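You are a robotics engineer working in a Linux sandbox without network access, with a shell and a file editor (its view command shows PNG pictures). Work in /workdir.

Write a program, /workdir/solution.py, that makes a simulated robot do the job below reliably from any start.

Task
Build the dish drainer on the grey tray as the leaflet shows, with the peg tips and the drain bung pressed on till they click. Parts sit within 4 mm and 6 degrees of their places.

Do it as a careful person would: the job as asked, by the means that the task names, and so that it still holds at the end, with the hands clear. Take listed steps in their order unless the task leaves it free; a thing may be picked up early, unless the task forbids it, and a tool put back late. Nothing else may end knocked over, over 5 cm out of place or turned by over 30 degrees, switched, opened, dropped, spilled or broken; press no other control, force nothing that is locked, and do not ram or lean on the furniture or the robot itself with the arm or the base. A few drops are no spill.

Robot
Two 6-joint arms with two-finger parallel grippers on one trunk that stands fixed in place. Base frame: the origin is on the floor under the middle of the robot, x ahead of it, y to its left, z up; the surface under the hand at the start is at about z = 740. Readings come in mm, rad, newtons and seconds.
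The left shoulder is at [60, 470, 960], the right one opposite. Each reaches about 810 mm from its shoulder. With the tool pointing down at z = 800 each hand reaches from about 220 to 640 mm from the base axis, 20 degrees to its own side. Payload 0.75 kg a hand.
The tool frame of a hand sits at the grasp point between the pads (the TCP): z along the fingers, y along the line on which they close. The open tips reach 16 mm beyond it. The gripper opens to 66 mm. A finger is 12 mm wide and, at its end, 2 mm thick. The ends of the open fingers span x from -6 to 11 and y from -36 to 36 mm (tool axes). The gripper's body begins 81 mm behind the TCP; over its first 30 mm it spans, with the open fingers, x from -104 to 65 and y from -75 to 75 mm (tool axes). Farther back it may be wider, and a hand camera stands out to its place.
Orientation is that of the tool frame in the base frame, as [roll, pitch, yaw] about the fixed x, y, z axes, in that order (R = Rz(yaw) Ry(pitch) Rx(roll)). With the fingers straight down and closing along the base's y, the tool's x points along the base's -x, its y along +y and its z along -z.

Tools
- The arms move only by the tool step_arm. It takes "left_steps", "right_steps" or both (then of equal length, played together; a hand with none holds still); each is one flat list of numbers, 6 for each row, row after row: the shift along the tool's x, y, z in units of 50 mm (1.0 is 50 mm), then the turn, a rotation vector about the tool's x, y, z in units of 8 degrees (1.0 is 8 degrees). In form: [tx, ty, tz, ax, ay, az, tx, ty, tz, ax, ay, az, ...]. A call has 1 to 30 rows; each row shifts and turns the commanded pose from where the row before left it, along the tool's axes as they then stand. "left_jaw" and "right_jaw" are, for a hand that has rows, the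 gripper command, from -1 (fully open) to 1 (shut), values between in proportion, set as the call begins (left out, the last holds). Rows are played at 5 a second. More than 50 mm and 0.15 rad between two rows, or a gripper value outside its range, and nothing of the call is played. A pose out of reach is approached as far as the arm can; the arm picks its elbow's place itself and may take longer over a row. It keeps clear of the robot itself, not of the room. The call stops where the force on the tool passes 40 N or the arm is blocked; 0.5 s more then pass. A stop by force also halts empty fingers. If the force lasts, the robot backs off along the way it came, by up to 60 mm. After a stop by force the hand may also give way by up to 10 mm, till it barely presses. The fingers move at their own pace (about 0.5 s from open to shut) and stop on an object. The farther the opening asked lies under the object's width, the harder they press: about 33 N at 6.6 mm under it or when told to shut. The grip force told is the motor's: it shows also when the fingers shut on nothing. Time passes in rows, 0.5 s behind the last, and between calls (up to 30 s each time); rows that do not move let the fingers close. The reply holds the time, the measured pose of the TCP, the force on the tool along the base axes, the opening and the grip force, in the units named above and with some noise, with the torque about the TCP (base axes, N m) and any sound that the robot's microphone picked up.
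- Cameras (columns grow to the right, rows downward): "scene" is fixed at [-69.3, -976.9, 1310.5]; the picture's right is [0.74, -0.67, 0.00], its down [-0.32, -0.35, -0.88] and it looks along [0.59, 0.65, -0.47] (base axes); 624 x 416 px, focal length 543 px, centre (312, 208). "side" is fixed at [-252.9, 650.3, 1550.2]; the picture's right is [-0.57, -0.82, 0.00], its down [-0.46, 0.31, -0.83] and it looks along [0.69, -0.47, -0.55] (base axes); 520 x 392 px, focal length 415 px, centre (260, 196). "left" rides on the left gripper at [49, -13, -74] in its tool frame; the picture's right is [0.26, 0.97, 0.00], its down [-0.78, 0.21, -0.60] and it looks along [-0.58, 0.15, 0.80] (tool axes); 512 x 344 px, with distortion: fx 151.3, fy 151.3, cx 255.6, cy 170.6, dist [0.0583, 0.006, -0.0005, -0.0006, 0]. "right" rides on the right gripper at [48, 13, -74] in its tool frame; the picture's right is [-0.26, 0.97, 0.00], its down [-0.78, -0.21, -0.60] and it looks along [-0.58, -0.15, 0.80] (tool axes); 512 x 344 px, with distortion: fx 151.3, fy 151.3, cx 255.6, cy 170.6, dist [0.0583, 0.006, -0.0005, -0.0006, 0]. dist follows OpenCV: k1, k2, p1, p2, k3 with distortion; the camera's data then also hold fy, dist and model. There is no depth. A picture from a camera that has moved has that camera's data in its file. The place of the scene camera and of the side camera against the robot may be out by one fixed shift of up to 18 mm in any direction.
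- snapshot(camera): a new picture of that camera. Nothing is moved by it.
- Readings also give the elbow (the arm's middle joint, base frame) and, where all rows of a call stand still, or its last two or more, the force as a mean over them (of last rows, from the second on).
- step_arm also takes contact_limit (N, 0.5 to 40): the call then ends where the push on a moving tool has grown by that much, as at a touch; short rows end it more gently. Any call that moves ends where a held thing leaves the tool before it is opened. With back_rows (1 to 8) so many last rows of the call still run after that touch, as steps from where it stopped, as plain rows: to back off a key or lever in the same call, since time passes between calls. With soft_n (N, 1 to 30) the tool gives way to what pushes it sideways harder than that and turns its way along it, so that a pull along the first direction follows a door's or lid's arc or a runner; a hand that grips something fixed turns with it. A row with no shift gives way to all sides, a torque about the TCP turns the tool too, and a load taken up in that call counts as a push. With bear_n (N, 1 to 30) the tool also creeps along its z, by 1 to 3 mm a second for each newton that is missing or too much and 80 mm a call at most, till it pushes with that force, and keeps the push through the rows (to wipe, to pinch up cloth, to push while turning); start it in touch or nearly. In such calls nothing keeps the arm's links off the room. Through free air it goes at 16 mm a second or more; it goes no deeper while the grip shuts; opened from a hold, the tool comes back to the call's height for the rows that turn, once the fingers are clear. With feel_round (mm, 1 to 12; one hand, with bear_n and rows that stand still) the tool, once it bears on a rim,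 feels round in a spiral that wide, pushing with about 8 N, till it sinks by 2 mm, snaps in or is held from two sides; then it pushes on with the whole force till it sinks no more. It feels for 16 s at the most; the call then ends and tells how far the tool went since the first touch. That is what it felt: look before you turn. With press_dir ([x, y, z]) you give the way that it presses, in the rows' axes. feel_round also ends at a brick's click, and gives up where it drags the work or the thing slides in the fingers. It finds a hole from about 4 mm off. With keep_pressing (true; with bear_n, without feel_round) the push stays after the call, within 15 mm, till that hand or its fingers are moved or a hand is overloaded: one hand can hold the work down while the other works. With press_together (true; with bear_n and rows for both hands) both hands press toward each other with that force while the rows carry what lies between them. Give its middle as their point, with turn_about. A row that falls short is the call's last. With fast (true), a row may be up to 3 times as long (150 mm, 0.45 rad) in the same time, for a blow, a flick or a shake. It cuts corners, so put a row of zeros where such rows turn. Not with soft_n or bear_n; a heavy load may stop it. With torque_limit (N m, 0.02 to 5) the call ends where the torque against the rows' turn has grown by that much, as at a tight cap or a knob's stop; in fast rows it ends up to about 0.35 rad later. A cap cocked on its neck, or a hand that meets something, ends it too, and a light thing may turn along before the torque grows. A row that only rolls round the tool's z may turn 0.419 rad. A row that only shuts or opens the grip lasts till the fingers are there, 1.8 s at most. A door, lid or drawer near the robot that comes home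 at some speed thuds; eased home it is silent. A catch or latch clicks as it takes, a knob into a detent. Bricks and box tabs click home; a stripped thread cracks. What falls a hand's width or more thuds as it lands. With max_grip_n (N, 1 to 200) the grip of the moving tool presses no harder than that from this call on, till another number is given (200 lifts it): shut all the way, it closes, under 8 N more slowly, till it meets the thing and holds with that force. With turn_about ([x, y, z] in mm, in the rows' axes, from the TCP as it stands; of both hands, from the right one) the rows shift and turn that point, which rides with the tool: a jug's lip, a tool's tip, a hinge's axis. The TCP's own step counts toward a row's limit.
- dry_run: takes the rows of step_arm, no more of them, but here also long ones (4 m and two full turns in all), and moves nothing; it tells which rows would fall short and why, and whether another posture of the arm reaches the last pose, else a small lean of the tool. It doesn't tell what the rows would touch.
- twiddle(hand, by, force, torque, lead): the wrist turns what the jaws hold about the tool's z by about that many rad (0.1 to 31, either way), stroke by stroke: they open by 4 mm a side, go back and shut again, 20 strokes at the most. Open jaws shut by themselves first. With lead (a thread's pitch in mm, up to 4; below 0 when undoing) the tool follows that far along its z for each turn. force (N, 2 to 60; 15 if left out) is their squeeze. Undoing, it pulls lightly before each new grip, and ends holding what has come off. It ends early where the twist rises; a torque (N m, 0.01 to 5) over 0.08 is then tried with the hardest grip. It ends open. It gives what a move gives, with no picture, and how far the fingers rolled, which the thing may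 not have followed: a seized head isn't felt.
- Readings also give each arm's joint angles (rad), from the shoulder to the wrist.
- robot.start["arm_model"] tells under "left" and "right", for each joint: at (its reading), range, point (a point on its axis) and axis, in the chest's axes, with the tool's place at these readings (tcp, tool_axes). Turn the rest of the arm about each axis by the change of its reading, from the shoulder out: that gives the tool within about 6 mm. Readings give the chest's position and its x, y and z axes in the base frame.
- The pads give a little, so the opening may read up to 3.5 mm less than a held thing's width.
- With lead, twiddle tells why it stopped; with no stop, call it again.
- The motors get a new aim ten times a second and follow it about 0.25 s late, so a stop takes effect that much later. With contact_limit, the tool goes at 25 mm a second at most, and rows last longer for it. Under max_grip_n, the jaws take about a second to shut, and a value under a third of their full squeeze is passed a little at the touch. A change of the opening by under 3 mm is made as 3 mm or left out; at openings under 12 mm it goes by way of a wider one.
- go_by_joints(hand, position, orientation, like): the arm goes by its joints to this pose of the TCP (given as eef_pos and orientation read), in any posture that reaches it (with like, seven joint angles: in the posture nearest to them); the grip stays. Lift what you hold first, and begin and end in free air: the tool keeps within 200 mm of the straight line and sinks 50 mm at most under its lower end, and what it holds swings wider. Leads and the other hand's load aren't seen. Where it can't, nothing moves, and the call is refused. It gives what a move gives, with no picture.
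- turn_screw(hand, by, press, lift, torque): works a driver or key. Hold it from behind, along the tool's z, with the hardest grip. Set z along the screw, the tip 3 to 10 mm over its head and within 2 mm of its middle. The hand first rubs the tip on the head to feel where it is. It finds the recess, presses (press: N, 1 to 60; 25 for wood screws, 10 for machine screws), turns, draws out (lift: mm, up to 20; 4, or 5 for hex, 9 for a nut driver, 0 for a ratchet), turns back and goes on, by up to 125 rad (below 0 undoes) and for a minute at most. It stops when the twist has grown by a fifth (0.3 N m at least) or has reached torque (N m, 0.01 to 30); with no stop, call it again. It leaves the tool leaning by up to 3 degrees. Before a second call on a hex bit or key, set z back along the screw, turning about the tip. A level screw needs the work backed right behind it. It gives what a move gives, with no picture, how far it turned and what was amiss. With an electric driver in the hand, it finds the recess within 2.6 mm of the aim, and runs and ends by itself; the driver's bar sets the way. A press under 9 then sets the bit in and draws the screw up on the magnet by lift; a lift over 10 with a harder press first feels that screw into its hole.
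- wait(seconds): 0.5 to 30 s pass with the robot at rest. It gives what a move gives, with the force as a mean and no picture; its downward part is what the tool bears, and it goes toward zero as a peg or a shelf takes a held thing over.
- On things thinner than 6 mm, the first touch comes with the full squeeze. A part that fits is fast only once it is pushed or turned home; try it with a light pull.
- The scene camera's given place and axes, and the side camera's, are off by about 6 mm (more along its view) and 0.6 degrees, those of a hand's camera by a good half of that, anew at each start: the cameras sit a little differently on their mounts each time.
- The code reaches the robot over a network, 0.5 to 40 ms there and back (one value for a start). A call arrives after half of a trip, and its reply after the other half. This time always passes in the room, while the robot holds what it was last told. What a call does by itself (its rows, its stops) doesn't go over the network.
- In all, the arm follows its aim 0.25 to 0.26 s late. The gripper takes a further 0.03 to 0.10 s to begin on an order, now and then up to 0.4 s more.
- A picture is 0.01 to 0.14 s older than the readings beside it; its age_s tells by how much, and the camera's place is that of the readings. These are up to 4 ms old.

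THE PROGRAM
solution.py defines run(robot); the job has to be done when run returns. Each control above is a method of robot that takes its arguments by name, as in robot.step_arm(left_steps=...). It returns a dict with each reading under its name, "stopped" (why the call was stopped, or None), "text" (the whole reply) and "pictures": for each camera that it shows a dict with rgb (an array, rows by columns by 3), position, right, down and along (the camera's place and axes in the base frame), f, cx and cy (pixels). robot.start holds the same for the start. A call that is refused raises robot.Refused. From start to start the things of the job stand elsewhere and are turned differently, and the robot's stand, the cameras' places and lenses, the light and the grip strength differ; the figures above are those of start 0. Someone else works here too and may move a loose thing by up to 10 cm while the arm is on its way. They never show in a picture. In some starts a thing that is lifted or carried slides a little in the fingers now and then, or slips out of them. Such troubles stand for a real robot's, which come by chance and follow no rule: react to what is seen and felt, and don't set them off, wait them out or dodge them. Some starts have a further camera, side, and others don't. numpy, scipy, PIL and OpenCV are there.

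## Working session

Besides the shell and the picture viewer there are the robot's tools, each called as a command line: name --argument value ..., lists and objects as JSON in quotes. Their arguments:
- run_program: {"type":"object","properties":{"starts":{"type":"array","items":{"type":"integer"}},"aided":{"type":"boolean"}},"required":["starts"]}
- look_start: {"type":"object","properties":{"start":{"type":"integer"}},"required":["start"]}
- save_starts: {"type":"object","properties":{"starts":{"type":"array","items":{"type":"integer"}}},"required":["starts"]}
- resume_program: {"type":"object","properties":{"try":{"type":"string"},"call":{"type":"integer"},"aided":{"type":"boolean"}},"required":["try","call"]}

Start 0 reads:
time: 0.0
left_eef_pos: [369.1, 662.5, 1039.8]
left_orientation: [-3.122, -0.031, -3.14]
left_ft_force: [-0.3, 0.4, 0.8]
left_wrist_torque: [-0.02, -0.02, -0.01]
left_width: 66.0
left_finger_force: 0.1
left_joint angles: [-0.557, 0.042, 0.0, 1.588, 0.0, 1.548, -0.555]
left_elbow: [121.0, 508.1, 1257.0]
right_eef_pos: [325.2, -262.5, 1055.4]
right_orientation: [-3.137, -0.007, -3.14]
right_ft_force: [-0.1, 1.1, -0.4]
right_wrist_torque: [-0.01, 0.01, -0.03]
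right_width: 66.0
right_finger_force: 0.1
right_joint angles: [0.663, -0.07, 0.0, 1.669, 0.002, 1.552, 0.66]
right_elbow: [90.1, -445.9, 1263.0]
chest position: [-0.0, -0.1, 960.0]
chest axes: [[1.0, 0.0, 0.0], [0.0, 1.0, 0.0], [0.0, 0.0, 1.0]]
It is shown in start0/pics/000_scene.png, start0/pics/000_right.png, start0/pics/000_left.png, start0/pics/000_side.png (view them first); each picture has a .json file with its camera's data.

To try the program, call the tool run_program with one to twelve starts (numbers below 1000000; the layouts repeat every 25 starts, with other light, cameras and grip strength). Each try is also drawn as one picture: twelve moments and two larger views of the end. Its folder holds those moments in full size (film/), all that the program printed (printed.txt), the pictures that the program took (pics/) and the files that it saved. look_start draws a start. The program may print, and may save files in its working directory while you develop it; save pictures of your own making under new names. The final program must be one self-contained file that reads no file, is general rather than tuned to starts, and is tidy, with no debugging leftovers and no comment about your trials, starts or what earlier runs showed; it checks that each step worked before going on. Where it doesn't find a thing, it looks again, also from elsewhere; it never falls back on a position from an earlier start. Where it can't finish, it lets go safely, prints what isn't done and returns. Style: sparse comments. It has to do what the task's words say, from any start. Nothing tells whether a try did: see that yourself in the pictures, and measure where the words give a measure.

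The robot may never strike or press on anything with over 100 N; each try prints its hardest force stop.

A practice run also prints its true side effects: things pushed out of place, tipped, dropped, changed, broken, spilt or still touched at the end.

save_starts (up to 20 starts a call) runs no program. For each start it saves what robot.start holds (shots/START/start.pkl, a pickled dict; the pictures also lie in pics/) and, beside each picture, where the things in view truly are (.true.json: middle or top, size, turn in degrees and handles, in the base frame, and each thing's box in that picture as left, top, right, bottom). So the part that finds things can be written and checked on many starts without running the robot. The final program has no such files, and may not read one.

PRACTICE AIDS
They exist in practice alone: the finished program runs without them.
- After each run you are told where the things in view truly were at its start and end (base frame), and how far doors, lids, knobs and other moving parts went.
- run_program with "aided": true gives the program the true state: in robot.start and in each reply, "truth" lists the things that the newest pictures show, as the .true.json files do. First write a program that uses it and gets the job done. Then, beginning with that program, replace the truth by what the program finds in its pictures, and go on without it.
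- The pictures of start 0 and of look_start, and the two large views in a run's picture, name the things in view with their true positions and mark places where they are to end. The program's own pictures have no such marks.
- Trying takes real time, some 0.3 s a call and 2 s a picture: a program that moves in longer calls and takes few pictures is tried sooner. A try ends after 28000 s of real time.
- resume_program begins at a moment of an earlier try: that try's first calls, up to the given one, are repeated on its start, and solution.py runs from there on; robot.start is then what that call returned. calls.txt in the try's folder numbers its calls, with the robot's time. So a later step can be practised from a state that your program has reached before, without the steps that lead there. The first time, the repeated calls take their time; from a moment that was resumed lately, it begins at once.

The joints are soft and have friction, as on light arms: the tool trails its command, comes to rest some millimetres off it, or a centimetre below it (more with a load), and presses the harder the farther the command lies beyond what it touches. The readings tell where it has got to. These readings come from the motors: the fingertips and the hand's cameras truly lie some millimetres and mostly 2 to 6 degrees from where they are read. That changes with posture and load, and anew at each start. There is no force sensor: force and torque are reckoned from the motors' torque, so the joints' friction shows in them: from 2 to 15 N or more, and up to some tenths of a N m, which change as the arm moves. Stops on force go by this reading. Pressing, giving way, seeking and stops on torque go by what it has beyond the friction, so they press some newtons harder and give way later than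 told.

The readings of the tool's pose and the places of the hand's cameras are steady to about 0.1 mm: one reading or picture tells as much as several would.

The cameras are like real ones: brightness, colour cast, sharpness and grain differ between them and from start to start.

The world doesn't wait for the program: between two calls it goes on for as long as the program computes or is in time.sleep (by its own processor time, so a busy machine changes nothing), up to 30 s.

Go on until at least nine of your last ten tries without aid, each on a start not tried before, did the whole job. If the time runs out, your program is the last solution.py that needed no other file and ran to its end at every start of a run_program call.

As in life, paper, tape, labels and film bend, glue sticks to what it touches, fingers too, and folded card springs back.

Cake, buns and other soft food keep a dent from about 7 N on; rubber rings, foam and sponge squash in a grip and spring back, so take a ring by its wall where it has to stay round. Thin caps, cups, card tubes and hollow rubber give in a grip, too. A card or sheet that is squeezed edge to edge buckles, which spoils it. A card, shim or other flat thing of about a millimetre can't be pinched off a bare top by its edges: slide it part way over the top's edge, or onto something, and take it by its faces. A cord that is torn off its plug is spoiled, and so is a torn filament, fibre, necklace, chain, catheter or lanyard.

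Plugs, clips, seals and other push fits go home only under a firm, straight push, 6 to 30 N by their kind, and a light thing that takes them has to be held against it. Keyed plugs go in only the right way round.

```bash
cd /workdir; ls -laR . | head -50; cat start0/pics/*.json; nproc; python3 -c "import cv2, numpy, scipy; print(cv2.__version__, numpy.__version__, scipy.__version__)"
```

```text
.:
total 16
drwxr-xr-x  4 agent agent 4096 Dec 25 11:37 .
drwxr-xr-x 22 root  root  4096 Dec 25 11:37 ..
drwxr-xr-x  2 agent agent 4096 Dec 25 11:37 pics
drwxr-xr-x  3 agent agent 4096 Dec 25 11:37 start0

./pics:
total 8
drwxr-xr-x 2 agent agent 4096 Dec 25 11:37 .
drwxr-xr-x 4 agent agent 4096 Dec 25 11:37 ..

./start0:
total 12
drwxr-xr-x 3 agent agent 4096 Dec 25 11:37 .
drwxr-xr-x 4 agent agent 4096 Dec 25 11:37 ..
drwxr-xr-x 2 agent agent 4096 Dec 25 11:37 pics

./start0/pics:
total 1320
drwxr-xr-x 2 agent agent   4096 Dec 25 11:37 .
drwxr-xr-x 3 agent agent   4096 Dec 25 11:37 ..
-rw-r--r-- 1 agent agent    274 Jan  1  1970 000_left.json
-rw-r--r-- 1 agent agent 272070 Jan  1  1970 000_left.png
-rw-r--r-- 1 agent agent    277 Jan  1  1970 000_right.json
-rw-r--r-- 1 agent agent 258446 Jan  1  1970 000_right.png
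-rw-r--r-- 1 agent agent    196 Jan  1  1970 000_scene.json
-rw-r--r-- 1 agent agent 467606 Jan  1  1970 000_scene.png
-rw-r--r-- 1 agent agent    198 Jan  1  1970 000_side.json
-rw-r--r-- 1 agent agent 316752 Jan  1  1970 000_side.png
{"position": [321.9, 651.3, 1114.2], "right": [-0.2584, 0.966, -0.0097], "down": [0.7928, 0.2179, 0.5692], "along": [0.5519, 0.1394, -0.8221], "f": 151.3, "cx": 255.6, "cy": 170.6, "fy": 151.3, "dist": [0.0583, 0.006, -0.0005, -0.0006, 0], "model": "radial", "age_s": 0.028}{"position": [277.9, -247.6, 1129.7], "right": [0.2541, 0.9671, -0.0048], "down": [0.7797, -0.2019, 0.5927], "along": [0.5723, -0.1544, -0.8054], "f": 151.3, "cx": 255.6, "cy": 170.6, "fy": 151.3, "dist": [0.0583, 0.006, -0.0005, -0.0006, 0], "model": "radial", "age_s": 0.047}{"position": [-69.3, -976.9, 1310.5], "right": [0.7423, -0.6701, 0.0], "down": [-0.3159, -0.3499, -0.8819], "along": [0.591, 0.6546, -0.4714], "f": 542.7, "cx": 312.0, "cy": 208.0, "age_s": 0.085}{"position": [-252.9, 650.3, 1550.2], "right": [-0.5658, -0.8245, 0.0], "down": [-0.4558, 0.3128, -0.8333], "along": [0.6871, -0.4715, -0.5528], "f": 415.4, "cx": 260.0, "cy": 196.0, "age_s": 0.052}2
4.12.0 2.3.5 1.16.1
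```

View /workdir/start0/pics/000_scene.png

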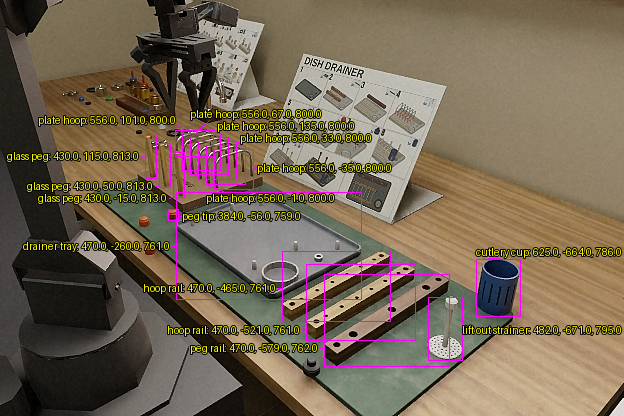

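View /workdir/start0/pics/000_right.png

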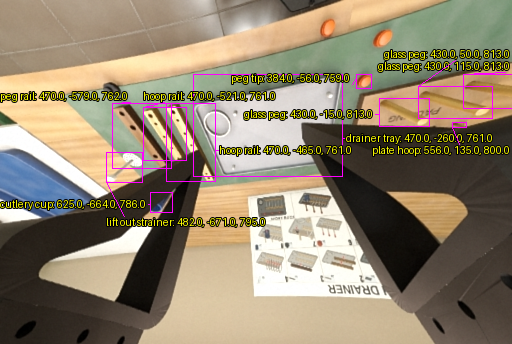

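View /workdir/start0/pics/000_left.png

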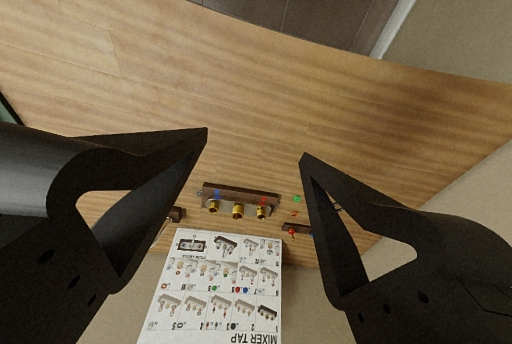

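View /workdir/start0/pics/000_side.png

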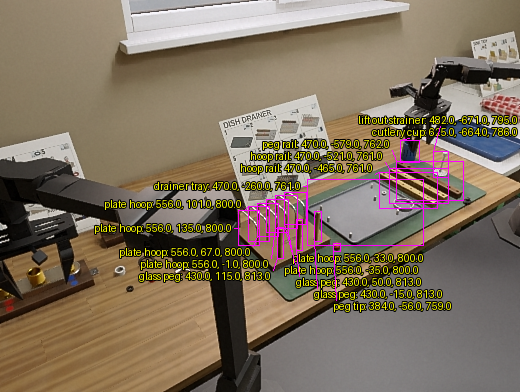

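save_starts --starts '[0,1,2,3,4,5,6,7,8,9,10,11,12,13,14,15,16,17,18,19]'

```text
shots/0: start.pkl, pics/000_scene.true.json, pics/000_right.true.json, pics/000_left.true.json, pics/000_side.true.json
shots/1: start.pkl, pics/000_scene.true.json, pics/000_right.true.json, pics/000_left.true.json, pics/000_side.true.json
shots/2: start.pkl, pics/000_scene.true.json, pics/000_right.true.json, pics/000_left.true.json, pics/000_side.true.json
shots/3: start.pkl, pics/000_scene.true.json, pics/000_right.true.json, pics/000_left.true.json, pics/000_side.true.json
shots/4: start.pkl, pics/000_scene.true.json, pics/000_right.true.json, pics/000_left.true.json, pics/000_side.true.json
shots/5: start.pkl, pics/000_scene.true.json, pics/000_right.true.json, pics/000_left.true.json, pics/000_side.true.json
shots/6: start.pkl, pics/000_scene.true.json, pics/000_right.true.json, pics/000_left.true.json, pics/000_side.true.json
shots/7: start.pkl, pics/000_scene.true.json, pics/000_right.true.json, pics/000_left.true.json, pics/000_side.true.json
shots/8: start.pkl, pics/000_scene.true.json, pics/000_right.true.json, pics/000_left.true.json, pics/000_side.true.json
shots/9: start.pkl, pics/000_scene.true.json, pics/000_right.true.json, pics/000_left.true.json, pics/000_side.true.json
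shots/10: start.pkl, pics/000_scene.true.json, pics/000_right.true.json, pics/000_left.true.json, pics/000_side.true.json
shots/11: start.pkl, pics/000_scene.true.json, pics/000_right.true.json, pics/000_left.true.json, pics/000_side.true.json
shots/12: start.pkl, pics/000_scene.true.json, pics/000_right.true.json, pics/000_left.true.json, pics/000_side.true.json
shots/13: start.pkl, pics/000_scene.true.json, pics/000_right.true.json, pics/000_left.true.json, pics/000_side.true.json
shots/14: start.pkl, pics/000_scene.true.json, pics/000_right.true.json, pics/000_left.true.json, pics/000_side.true.json
shots/15: start.pkl, pics/000_scene.true.json, pics/000_right.true.json, pics/000_left.true.json, pics/000_side.true.json
shots/16: start.pkl, pics/000_scene.true.json, pics/000_right.true.json, pics/000_left.true.json, pics/000_side.true.json
shots/17: start.pkl, pics/000_scene.true.json, pics/000_right.true.json, pics/000_left.true.json, pics/000_side.true.json
shots/18: start.pkl, pics/000_scene.true.json, pics/000_right.true.json, pics/000_left.true.json, pics/000_side.true.json
shots/19: start.pkl, pics/000_scene.true.json, pics/000_right.true.json, pics/000_left.true.json, pics/000_side.true.json
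```

```bash
cd /workdir; ls -R shots/0 pics; cat shots/0/pics/000_scene.true.json; echo; python3 -c "
import pickle
s=pickle.load(open('shots/0/start.pkl','rb'))
for k,v in s.items():
    if k=='pictures':
        for c,p in v.items(): print(c,{a:(b if a!='rgb' else b.shape) for a,b in p.items()})
    else: print(k,v)
"
```

```text
pics:

shots/0:
pics
start.pkl

shots/0/pics:
000_left.json
000_left.png
000_left.true.json
000_right.json
000_right.png
000_right.true.json
000_scene.json
000_scene.png
000_scene.true.json
000_side.json
000_side.png
000_side.true.json
{"time_s": 0.0, "things": [{"name": "drainer tray", "centre": [470.0, -260.0, 761.0], "size": [320.0, 220.0, 22.0], "yaw": -90.0, "tilt": 0, "foot_top_z": [750.0, 772.0], "box": [176, 192, 361, 299]}, {"name": "hoop rail", "centre": [470.0, -465.0, 761.0], "size": [230.0, 22.0, 22.0], "yaw": 0.0, "tilt": 0, "foot_top_z": [750.0, 772.0], "box": [282, 251, 390, 321]}, {"name": "hoop rail", "centre": [470.0, -521.0, 761.0], "size": [230.0, 22.0, 22.0], "yaw": 0.0, "tilt": 0, "foot_top_z": [750.0, 772.0], "box": [306, 264, 415, 340]}, {"name": "peg rail", "centre": [470.0, -579.0, 762.0], "size": [260.0, 26.0, 24.0], "yaw": 0.0, "tilt": 0, "foot_top_z": [750.0, 774.0], "box": [324, 274, 449, 366]}, {"name": "plate hoop", "centre": [556.0, 135.0, 800.0], "size": [6.0, 103.0, 91.0], "yaw": -90.0, "tilt": 0, "foot_top_z": [754.0, 845.0], "box": [175, 130, 213, 156]}, {"name": "plate hoop", "centre": [556.0, 101.0, 800.0], "size": [6.0, 103.0, 91.0], "yaw": -90.0, "tilt": 0, "foot_top_z": [754.0, 845.0], "box": [182, 133, 220, 170]}, {"name": "plate hoop", "centre": [556.0, 67.0, 800.0], "size": [6.0, 103.0, 91.0], "yaw": -90.0, "tilt": 0, "foot_top_z": [754.0, 845.0], "box": [190, 137, 228, 174]}, {"name": "plate hoop",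 "centre": [556.0, 33.0, 800.0], "size": [6.0, 103.0, 91.0], "yaw": -90.0, "tilt": 0, "foot_top_z": [754.0, 845.0], "box": [198, 141, 236, 179]}, {"name": "plate hoop", "centre": [556.0, -1.0, 800.0], "size": [6.0, 103.0, 91.0], "yaw": -90.0, "tilt": 0, "foot_top_z": [754.0, 845.0], "box": [206, 145, 245, 184]}, {"name": "plate hoop", "centre": [556.0, -35.0, 800.0], "size": [6.0, 103.0, 91.0], "yaw": -90.0, "tilt": 0, "foot_top_z": [754.0, 845.0], "box": [214, 149, 253, 189]}, {"name": "glass peg", "centre": [430.0, 115.0, 813.0], "size": [12.0, 12.0, 118.0], "yaw": -90.0, "tilt": 0, "foot_top_z": [754.0, 872.0], "box": [145, 135, 156, 178]}, {"name": "glass peg", "centre": [430.0, 50.0, 813.0], "size": [12.0, 12.0, 118.0], "yaw": -90.0, "tilt": 0, "foot_top_z": [754.0, 872.0], "box": [159, 143, 170, 187]}, {"name": "glass peg", "centre": [430.0, -15.0, 813.0], "size": [12.0, 12.0, 118.0], "yaw": -90.0, "tilt": 0, "foot_top_z": [754.0, 872.0], "box": [173, 152, 184, 197]}, {"name": "cutlery cup", "centre": [625.0, -664.0, 786.0], "size": [56.0, 56.0, 72.0], "yaw": 60.0, "tilt": 0, "foot_top_z": [750.0, 822.0], "box": [476, 259, 520, 316]}, {"name": "lift out strainer", "centre": [482.0, -671.0, 795.0], "size": [48.0, 48.0, 90.0], "yaw": 29.0, "tilt": 0, "foot_top_z": [750.0, 840.0], "box": [428, 297, 462, 360]}, {"name": "peg tip", "centre": [384.0, -56.0, 759.0], "size": [20.0, 20.0, 18.0], "yaw": -99.0, "tilt": 0, "foot_top_z": [750.0, 768.0], "box": [168, 209, 178, 220]}]}
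stopped None
text time: 0.0
left_eef_pos: [369.1, 662.5, 1039.8]
left_orientation: [-3.122, -0.031, -3.14]
left_ft_force: [-0.3, 0.4, 0.8]
left_wrist_torque: [-0.02, -0.02, -0.01]
left_width: 66.0
left_finger_force: 0.1
left_joint angles: [-0.557, 0.042, 0.0, 1.588, 0.0, 1.548, -0.555]
left_elbow: [121.0, 508.1, 1257.0]
right_eef_pos: [325.2, -262.5, 1055.4]
right_orientation: [-3.137, -0.007, -3.14]
right_ft_force: [-0.1, 1.1, -0.4]
right_wrist_torque: [-0.01, 0.01, -0.03]
right_width: 66.0
right_finger_force: 0.1
right_joint angles: [0.663, -0.07, 0.0, 1.669, 0.002, 1.552, 0.66]
right_elbow: [90.1, -445.9, 1263.0]
chest position: [-0.0, -0.1, 960.0]
chest axes: [[1.0, 0.0, 0.0], [0.0, 1.0, 0.0], [0.0, 0.0, 1.0]]
time 0.0
left_eef_pos [369.1, 662.5, 1039.8]
left_orientation [-3.122, -0.031, -3.14]
left_ft_force [-0.3, 0.4, 0.8]
left_wrist_torque [-0.02, -0.02, -0.01]
left_width 66.0
left_finger_force 0.1
left_joint angles [-0.557, 0.042, 0.0, 1.588, 0.0, 1.548, -0.555]
left_elbow [121.0, 508.1, 1257.0]
right_eef_pos [325.2, -262.5, 1055.4]
right_orientation [-3.137, -0.007, -3.14]
right_ft_force [-0.1, 1.1, -0.4]
right_wrist_torque [-0.01, 0.01, -0.03]
right_width 66.0
right_finger_force 0.1
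right_joint angles [0.663, -0.07, 0.0, 1.669, 0.002, 1.552, 0.66]
right_elbow [90.1, -445.9, 1263.0]
chest position [-0.0, -0.1, 960.0]
chest axes [[1.0, 0.0, 0.0], [0.0, 1.0, 0.0], [0.0, 0.0, 1.0]]
scene {'position': array([ -69.3, -976.9, 1310.5]), 'right': array([ 0.7423, -0.6701,  0.    ]), 'down': array([-0.3159, -0.3499, -0.8819]), 'along': array([ 0.591 ,  0.6546, -0.4714]), 'f': 542.7, 'cx': 312.0, 'cy': 208.0, 'age_s': 0.085, 'rgb': (416, 624, 3)}
right {'position': array([ 277.9, -247.6, 1129.7]), 'right': array([ 0.2541,  0.9671, -0.0048]), 'down': array([ 0.7797, -0.2019,  0.5927]), 'along': array([ 0.5723, -0.1544, -0.8054]), 'f': 151.3, 'cx': 255.6, 'cy': 170.6, 'fy': 151.3, 'dist': array([ 0.0583,  0.006 , -0.0005, -0.0006,  0.    ]), 'model': 'radial', 'age_s': 0.047, 'rgb': (344, 512, 3)}
left {'position': array([ 321.9,  651.3, 1114.2]), 'right': array([-0.2584,  0.966 , -0.0097]), 'down': array([0.7928, 0.2179, 0.5692]), 'along': array([ 0.5519,  0.1394, -0.8221]), 'f': 151.3, 'cx': 255.6, 'cy': 170.6, 'fy': 151.3, 'dist': array([ 0.0583,  0.006 , -0.0005, -0.0006,  0.    ]), 'model': 'radial', 'age_s': 0.028, 'rgb': (344, 512, 3)}
side {'position': array([-252.9,  650.3, 1550.2]), 'right': array([-0.5658, -0.8245,  0.    ]), 'down': array([-0.4558,  0.3128, -0.8333]), 'along': array([ 0.6871, -0.4715, -0.5528]), 'f': 415.4, 'cx': 260.0, 'cy': 196.0, 'age_s': 0.052, 'rgb': (392, 520, 3)}
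arm_model {'left': {'at': [-0.55693, 0.04154, 0.0, 1.58912, -0.00052, 1.54811, -0.55536], 'range': [[-3.05433, 3.05433], [-1.81514, 1.22173], [0.0, 0.0], [0.03491, 3.10669], [-3.05433, 3.05433], [-1.8326, 2.19911], [-3.05433, 3.05433]], 'point': [[60.0, 470.0, -48.1], [60.0, 470.0, 0.0], [60.0, 470.0, 0.0], [121.1, 508.0, 297.3], [290.6, 613.6, 285.3], [375.3, 666.3, 279.3], [372.0, 664.3, 174.6]], 'axis': [[0.0, 0.0, -1.0], [-0.5286, 0.8489, 0.0], [0.0, 0.0, 0.0], [-0.5286, 0.8489, 0.0], [-0.8474, -0.5276, 0.0599], [-0.5285, 0.8489, 0.0005], [0.0319, 0.0192, 0.9993]], 'slides': [False, False, False, False, False, False, False], 'tcp': [369.0, 662.5, 79.7], 'tool_axes': [[-0.9995, -0.0021, 0.0312], [-0.0027, 0.9998, -0.0192], [-0.0311, -0.0192, -0.9993]]}, 'right': {'at': [0.66305, -0.06912, 0.0, 1.66766, 0.00122, 1.55212, 0.66043], 'range': [[-3.05433, 3.05433], [-1.81514, 1.22173], [0.0, 0.0], [0.03491, 3.10669], [-3.05433, 3.05433], [-1.8326, 2.19911], [-3.05433, 3.05433]], 'point': [[60.0, -470.0, -48.0], [60.0, -470.0, 0.0], [60.0, -470.0, 0.0], [90.5, -446.2, 303.4], [248.0, -323.1, 297.8], [326.8, -261.6, 295.1], [326.0, -262.1, 190.3]], 'axis': [[0.0, 0.0, 1.0], [-0.6155, 0.7881, 0.0], [0.0, 0.0, 0.0], [-0.6155, 0.7881, 0.0], [0.7878, 0.6153, -0.0278], [-0.6155, 0.7882, 0.0012], [-0.0079, -0.0047, -1.0]], 'slides': [False, False, False, False, False, False, False], 'tcp': [325.3, -262.5, 95.3], 'tool_axes': [[-1.0, -0.0018, 0.0071], [-0.0018, 1.0, -0.0046], [-0.0071, -0.0047, -1.0]]}}
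```

save_starts --starts '[20,21,22,23,24]'

```text
shots/20: start.pkl, pics/000_scene.true.json, pics/000_right.true.json, pics/000_left.true.json, pics/000_side.true.json
shots/21: start.pkl, pics/000_scene.true.json, pics/000_right.true.json, pics/000_left.true.json, pics/000_side.true.json
shots/22: start.pkl, pics/000_scene.true.json, pics/000_right.true.json, pics/000_left.true.json, pics/000_side.true.json
shots/23: start.pkl, pics/000_scene.true.json, pics/000_right.true.json, pics/000_left.true.json, pics/000_side.true.json
shots/24: start.pkl, pics/000_scene.true.json, pics/000_right.true.json, pics/000_left.true.json, pics/000_side.true.json
```

```bash
cd /workdir; mkdir -p dev/v; python3 -c "
import pickle, cv2, numpy as np, json
for i in range(25):
    s=pickle.load(open(f'shots/{i}/start.pkl','rb'))
    print(i, list(s['pictures']), s['right_eef_pos'], s['left_eef_pos'], s['chest position'], s['pictures']['scene']['position'], s['pictures']['scene']['f'], s['pictures']['right']['f'], s['pictures']['right']['rgb'].shape, s['pictures']['right']['dist'])
    th={}
    for c in s['pictures']:
        for t in json.load(open(f'shots/{i}/pics/000_{c}.true.json'))['things']:
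            th[(t['name'],tuple(t['centre']))]=t
    if i<6:
      for k in sorted(th): t=th[k]; print('   ',t['name'],t['centre'],t['size'],t['yaw'])
s=pickle.load(open('shots/0/start.pkl','rb'))
im=s['pictures']['scene']['rgb'][:,:,::-1]
cv2.imwrite('dev/v/a.png',cv2.resize(im,None,fx=2.5,fy=2.5,interpolation=cv2.INTER_CUBIC))
cv2.imwrite('dev/v/b.png',cv2.resize(im[45:230,260:460],None,fx=6,fy=6,interpolation=cv2.INTER_CUBIC))
"
```

```text
0 ['scene', 'right', 'left', 'side'] [325.2, -262.5, 1055.4] [369.1, 662.5, 1039.8] [-0.0, -0.1, 960.0] [ -69.3 -976.9 1310.5] 542.7 151.3 (344, 512, 3) [ 0.0583  0.006  -0.0005 -0.0006  0.    ]
    cutlery cup [625.0, -664.0, 786.0] [56.0, 56.0, 72.0] 60.0
    drainer tray [470.0, -260.0, 761.0] [320.0, 220.0, 22.0] -90.0
    glass peg [430.0, -15.0, 813.0] [12.0, 12.0, 118.0] -90.0
    glass peg [430.0, 50.0, 813.0] [12.0, 12.0, 118.0] -90.0
    glass peg [430.0, 115.0, 813.0] [12.0, 12.0, 118.0] -90.0
    hoop rail [470.0, -521.0, 761.0] [230.0, 22.0, 22.0] 0.0
    hoop rail [470.0, -465.0, 761.0] [230.0, 22.0, 22.0] 0.0
    lift out strainer [482.0, -671.0, 795.0] [48.0, 48.0, 90.0] 29.0
    peg rail [470.0, -579.0, 762.0] [260.0, 26.0, 24.0] 0.0
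    peg tip [384.0, -56.0, 759.0] [20.0, 20.0, 18.0] -99.0
    plate hoop [556.0, -35.0, 800.0] [6.0, 103.0, 91.0] -90.0
    plate hoop [556.0, -1.0, 800.0] [6.0, 103.0, 91.0] -90.0
    plate hoop [556.0, 33.0, 800.0] [6.0, 103.0, 91.0] -90.0
    plate hoop [556.0, 67.0, 800.0] [6.0, 103.0, 91.0] -90.0
    plate hoop [556.0, 101.0, 800.0] [6.0, 103.0, 91.0] -90.0
    plate hoop [556.0, 135.0, 800.0] [6.0, 103.0, 91.0] -90.0
1 ['scene', 'right', 'left', 'side'] [329.2, -130.0, 1037.2] [308.4, 173.8, 1062.8] [0.0, 0.1, 959.8] [  332.8 -1059.2  1119.2] 559.8 151.3 (344, 512, 3) [ 0.0583  0.006  -0.0005 -0.0006  0.    ]
    cutlery cup [642.0, -564.0, 786.0] [56.0, 56.0, 72.0] 158.0
    drainer tray [476.0, -207.0, 761.0] [320.0, 220.0, 22.0] -10.0
    glass peg [411.0, 195.0, 813.0] [12.0, 12.0, 118.0] -88.0
    glass peg [414.0, 131.0, 813.0] [12.0, 12.0, 118.0] -88.0
    glass peg [416.0, 66.0, 813.0] [12.0, 12.0, 118.0] -88.0
    hoop rail [474.0, -383.0, 761.0] [230.0, 22.0, 22.0] 2.0
    hoop rail [476.0, -438.0, 761.0] [230.0, 22.0, 22.0] 2.0
    lift out strainer [326.0, -565.0, 795.0] [48.0, 48.0, 90.0] -159.0
    peg rail [478.0, -496.0, 762.0] [260.0, 26.0, 24.0] 2.0
    peg tip [345.0, 232.0, 759.0] [20.0, 20.0, 18.0] -129.0
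    plate hoop [536.0, 220.0, 800.0] [6.0, 103.0, 91.0] -88.0
    plate hoop [538.0, 186.0, 800.0] [6.0, 103.0, 91.0] -88.0
    plate hoop [539.0, 152.0, 800.0] [6.0, 103.0, 91.0] -88.0
    plate hoop [540.0, 118.0, 800.0] [6.0, 103.0, 91.0] -88.0
    plate hoop [542.0, 84.0, 800.0] [6.0, 103.0, 91.0] -88.0
    plate hoop [543.0, 51.0, 800.0] [6.0, 103.0, 91.0] -88.0
2 ['scene', 'right', 'left', 'side'] [371.2, -285.2, 1065.6] [337.6, 107.5, 1026.3] [-0.1, 0.1, 960.0] [ 174.6  602.8 1076.8] 571.5 151.3 (344, 512, 3) [ 0.0583  0.006  -0.0005 -0.0006  0.    ]
    cutlery cup [566.0, -656.0, 786.0] [56.0, 56.0, 72.0] -65.0
    drainer tray [462.0, -255.0, 761.0] [320.0, 220.0, 22.0] -92.0
    glass peg [429.0, -9.0, 813.0] [12.0, 12.0, 118.0] -92.0
    glass peg [431.0, 56.0, 813.0] [12.0, 12.0, 118.0] -92.0
    glass peg [433.0, 121.0, 813.0] [12.0, 12.0, 118.0] -92.0
    hoop rail [415.0, -519.0, 761.0] [230.0, 22.0, 22.0] -4.0
    hoop rail [456.0, -460.0, 761.0] [230.0, 22.0, 22.0] -2.0
    lift out strainer [474.0, -654.0, 795.0] [48.0, 48.0, 90.0] 42.0
    peg rail [452.0, -574.0, 762.0] [260.0, 26.0, 24.0] -2.0
    peg tip [313.0, 44.0, 759.0] [20.0, 20.0, 18.0] -59.0
    plate hoop [554.0, -33.0, 800.0] [6.0, 103.0, 91.0] -92.0
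    plate hoop [555.0, 1.0, 800.0] [6.0, 103.0, 91.0] -92.0
    plate hoop [556.0, 35.0, 800.0] [6.0, 103.0, 91.0] -92.0
    plate hoop [557.0, 69.0, 800.0] [6.0, 103.0, 91.0] -92.0
    plate hoop [558.0, 103.0, 800.0] [6.0, 103.0, 91.0] -92.0
    plate hoop [559.0, 137.0, 800.0] [6.0, 103.0, 91.0] -92.0
3 ['scene', 'right', 'left', 'side'] [439.4, -316.0, 985.8] [341.2, 95.4, 1030.5] [0.0, 0.2, 960.0] [ 138.   888.9 1356.8] 571.5 151.3 (344, 512, 3) [ 0.0583  0.006  -0.0005 -0.0006  0.    ]
    cutlery cup [604.0, -665.0, 786.0] [56.0, 56.0, 72.0] -123.0
    drainer tray [470.0, -260.0, 761.0] [320.0, 220.0, 22.0] -90.0
    glass peg [430.0, -15.0, 813.0] [12.0, 12.0, 118.0] -90.0
    glass peg [430.0, 50.0, 813.0] [12.0, 12.0, 118.0] -90.0
    glass peg [430.0, 115.0, 813.0] [12.0, 12.0, 118.0] -90.0
    hoop rail [470.0, -521.0, 761.0] [230.0, 22.0, 22.0] 0.0
    hoop rail [470.0, -465.0, 761.0] [230.0, 22.0, 22.0] 0.0
    lift out strainer [369.0, -673.0, 795.0] [48.0, 48.0, 90.0] -138.0
    peg rail [507.0, -582.0, 762.0] [260.0, 26.0, 24.0] -8.0
    peg tip [290.0, -125.0, 749.0] [20.0, 20.0, 18.0] -84.0
    plate hoop [556.0, -35.0, 800.0] [6.0, 103.0, 91.0] -90.0
    plate hoop [556.0, -1.0, 800.0] [6.0, 103.0, 91.0] -90.0
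    plate hoop [556.0, 33.0, 800.0] [6.0, 103.0, 91.0] -90.0
    plate hoop [556.0, 67.0, 800.0] [6.0, 103.0, 91.0] -90.0
    plate hoop [556.0, 101.0, 800.0] [6.0, 103.0, 91.0] -90.0
    plate hoop [556.0, 135.0, 800.0] [6.0, 103.0, 91.0] -90.0
4 ['scene', 'right', 'left', 'side'] [306.8, -176.6, 1081.5] [328.7, 131.0, 1040.2] [0.1, 0.1, 960.0] [-106.9  457.6 1199.2] 514.5 151.3 (344, 512, 3) [ 0.0583  0.006  -0.0005 -0.0006  0.    ]
    cutlery cup [617.0, -625.0, 786.0] [56.0, 56.0, 72.0] -20.0
    drainer tray [464.0, -211.0, 761.0] [320.0, 220.0, 22.0] -90.0
    glass peg [426.0, 34.0, 813.0] [12.0, 12.0, 118.0] -90.0
    glass peg [427.0, 99.0, 813.0] [12.0, 12.0, 118.0] -90.0
    glass peg [427.0, 164.0, 813.0] [12.0, 12.0, 118.0] -90.0
    hoop rail [462.0, -472.0, 761.0] [230.0, 22.0, 22.0] 0.0
    hoop rail [463.0, -416.0, 761.0] [230.0, 22.0, 22.0] 0.0
    lift out strainer [307.0, -351.0, 795.0] [48.0, 48.0, 90.0] -18.0
    peg rail [462.0, -530.0, 762.0] [260.0, 26.0, 24.0] 0.0
    peg tip [315.0, 198.0, 759.0] [20.0, 20.0, 18.0] -172.0
    plate hoop [552.0, 13.0, 800.0] [6.0, 103.0, 91.0] -90.0
    plate hoop [553.0, 47.0, 800.0] [6.0, 103.0, 91.0] -90.0
    plate hoop [553.0, 81.0, 800.0] [6.0, 103.0, 91.0] -90.0
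    plate hoop [553.0, 115.0, 800.0] [6.0, 103.0, 91.0] -90.0
    plate hoop [553.0, 149.0, 800.0] [6.0, 103.0, 91.0] -90.0
    plate hoop [554.0, 183.0, 800.0] [6.0, 103.0, 91.0] -90.0
5 ['scene', 'right', 'left', 'side'] [353.5, -223.5, 1021.2] [347.5, 692.9, 1048.6] [-0.1, -0.1, 960.0] [   36.6 -1325.6  1478. ] 571.5 151.3 (344, 512, 3) [ 0.0583  0.006  -0.0005 -0.0006  0.    ]
    cutlery cup [451.0, -661.0, 786.0] [56.0, 56.0, 72.0] -110.0
    drainer tray [470.0, -260.0, 761.0] [320.0, 220.0, 22.0] -90.0
    glass peg [430.0, -15.0, 813.0] [12.0, 12.0, 118.0] -90.0
    glass peg [430.0, 50.0, 813.0] [12.0, 12.0, 118.0] -90.0
    glass peg [430.0, 115.0, 813.0] [12.0, 12.0, 118.0] -90.0
    hoop rail [470.0, -521.0, 761.0] [230.0, 22.0, 22.0] 0.0
    hoop rail [470.0, -465.0, 761.0] [230.0, 22.0, 22.0] 0.0
    lift out strainer [341.0, -671.0, 795.0] [48.0, 48.0, 90.0] -12.0
    peg rail [470.0, -579.0, 762.0] [260.0, 26.0, 24.0] 0.0
    peg tip [340.0, 89.0, 759.0] [20.0, 20.0, 18.0] 27.0
    plate hoop [556.0, -35.0, 800.0] [6.0, 103.0, 91.0] -90.0
    plate hoop [556.0, -1.0, 800.0] [6.0, 103.0, 91.0] -90.0
    plate hoop [556.0, 33.0, 800.0] [6.0, 103.0, 91.0] -90.0
    plate hoop [556.0, 67.0, 800.0] [6.0, 103.0, 91.0] -90.0
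    plate hoop [556.0, 101.0, 800.0] [6.0, 103.0, 91.0] -90.0
    plate hoop [556.0, 135.0, 800.0] [6.0, 103.0, 91.0] -90.0
6 ['scene', 'right', 'left', 'side'] [345.9, -74.6, 1008.7] [407.0, 259.5, 1050.4] [-0.1, 0.1, 960.0] [ 350.8  781.9 1139.5] 562.6 151.3 (344, 512, 3) [ 0.0583  0.006  -0.0005 -0.0006  0.    ]
7 ['scene', 'right', 'left', 'side'] [308.5, -174.2, 1074.6] [339.0, 101.4, 1005.4] [-0.2, -0.1, 960.0] [ -95.3  457.6 1106.1] 571.5 151.3 (344, 512, 3) [ 0.0583  0.006  -0.0005 -0.0006  0.    ]
8 ['scene', 'right', 'left', 'side'] [333.6, -117.1, 985.4] [354.4, 222.4, 1054.9] [-0.0, -0.0, 960.0] [ 220.8 1021.5 1281.3] 571.5 151.3 (344, 512, 3) [ 0.0583  0.006  -0.0005 -0.0006  0.    ]
9 ['scene', 'right', 'left', 'side'] [325.7, -139.2, 1012.0] [332.1, 712.2, 1053.8] [-0.1, -0.2, 960.0] [  15.6 1049.4 1166.5] 571.5 151.3 (344, 512, 3) [ 0.0583  0.006  -0.0005 -0.0006  0.    ]
10 ['scene', 'right', 'left', 'side'] [312.8, -165.4, 1057.4] [279.6, 77.6, 1073.4] [0.0, -0.1, 959.8] [ 538.1  613.7 1257.1] 554.6 151.3 (344, 512, 3) [ 0.0583  0.006  -0.0005 -0.0006  0.    ]
11 ['scene', 'right', 'left', 'side'] [332.3, -121.1, 1007.4] [390.1, 259.4, 1057.1] [0.1, 0.0, 959.9] [ 360.1  720.8 1148.6] 515.9 151.3 (344, 512, 3) [ 0.0583  0.006  -0.0005 -0.0006  0.    ]
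12 ['scene', 'right', 'left', 'side'] [343.9, -238.5, 1066.1] [340.1, 100.1, 1042.7] [0.0, -0.1, 960.0] [  296.9 -1127.4  1158.1] 506.5 151.3 (344, 512, 3) [ 0.0583  0.006  -0.0005 -0.0006  0.    ]
13 ['scene', 'right', 'left', 'side'] [395.1, -201.0, 984.2] [311.7, 168.1, 1083.7] [-0.0, -0.0, 959.8] [  175.9 -1026.3  1225.6] 440.7 151.3 (344, 512, 3) [ 0.0583  0.006  -0.0005 -0.0006  0.    ]
14 ['scene', 'right', 'left', 'side'] [359.6, -213.5, 1061.0] [330.7, 126.3, 1020.0] [0.1, 0.0, 960.0] [ -26.1  450.3 1118.3] 549.9 151.3 (344, 512, 3) [ 0.0583  0.006  -0.0005 -0.0006  0.    ]
15 ['scene', 'right', 'left', 'side'] [405.0, -356.4, 1072.5] [389.2, 617.5, 945.6] [-0.1, 0.1, 960.0] [-403.8  615.1 1285.4] 479.2 151.3 (344, 512, 3) [ 0.0583  0.006  -0.0005 -0.0006  0.    ]
16 ['scene', 'right', 'left', 'side'] [473.6, -364.6, 987.4] [285.9, 50.6, 1074.9] [-0.1, -0.0, 960.2] [  160.1 -1095.1  1253.6] 483.0 151.3 (344, 512, 3) [ 0.0583  0.006  -0.0005 -0.0006  0.    ]
17 ['scene', 'right', 'left', 'side'] [371.1, -193.7, 1026.3] [339.4, 100.4, 1040.4] [-0.0, 0.0, 959.9] [  175.7 -1081.8  1197.8] 446.4 151.3 (344, 512, 3) [ 0.0583  0.006  -0.0005 -0.0006  0.    ]
18 ['scene', 'right', 'left', 'side'] [319.4, -154.1, 1055.9] [278.8, 81.1, 1080.4] [-0.0, 0.0, 960.1] [ -59.6  429.5 1240.8] 571.5 151.3 (344, 512, 3) [ 0.0583  0.006  -0.0005 -0.0006  0.    ]
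19 ['scene', 'right', 'left', 'side'] [350.5, -50.3, 993.0] [305.2, 181.3, 1081.4] [-0.1, -0.1, 960.0] [  87.3 -914.6 1048.5] 570.5 151.3 (344, 512, 3) [ 0.0583  0.006  -0.0005 -0.0006  0.    ]
20 ['scene', 'right', 'left', 'side'] [351.9, -226.0, 1047.1] [354.2, 682.8, 1023.0] [0.0, -0.0, 959.9] [-680.9  795.3 1470.3] 571.5 151.3 (344, 512, 3) [ 0.0583  0.006  -0.0005 -0.0006  0.    ]
21 ['scene', 'right', 'left', 'side'] [400.6, -118.4, 958.4] [324.4, 142.2, 1050.2] [0.3, 0.1, 960.1] [-228.2  305.6 1297.5] 526.2 151.3 (344, 512, 3) [ 0.0583  0.006  -0.0005 -0.0006  0.    ]
22 ['scene', 'right', 'left', 'side'] [360.5, -212.1, 1007.5] [348.2, 64.9, 1035.6] [-0.2, -0.1, 960.0] [ 139.9  531.2 1107.6] 545.1 151.3 (344, 512, 3) [ 0.0583  0.006  -0.0005 -0.0006  0.    ]
23 ['scene', 'right', 'left', 'side'] [269.4, -106.6, 1078.3] [312.8, 727.7, 948.4] [-0.1, -0.1, 959.9] [   9.  -909.  1107.8] 512.3 151.3 (344, 512, 3) [ 0.0583  0.006  -0.0005 -0.0006  0.    ]
24 ['scene', 'right', 'left', 'side'] [422.2, -278.4, 1022.2] [282.2, 69.9, 1081.7] [0.1, -0.1, 959.8] [ 154.8  564.  1123.5] 534.7 151.3 (344, 512, 3) [ 0.0583  0.006  -0.0005 -0.0006  0.    ]
```

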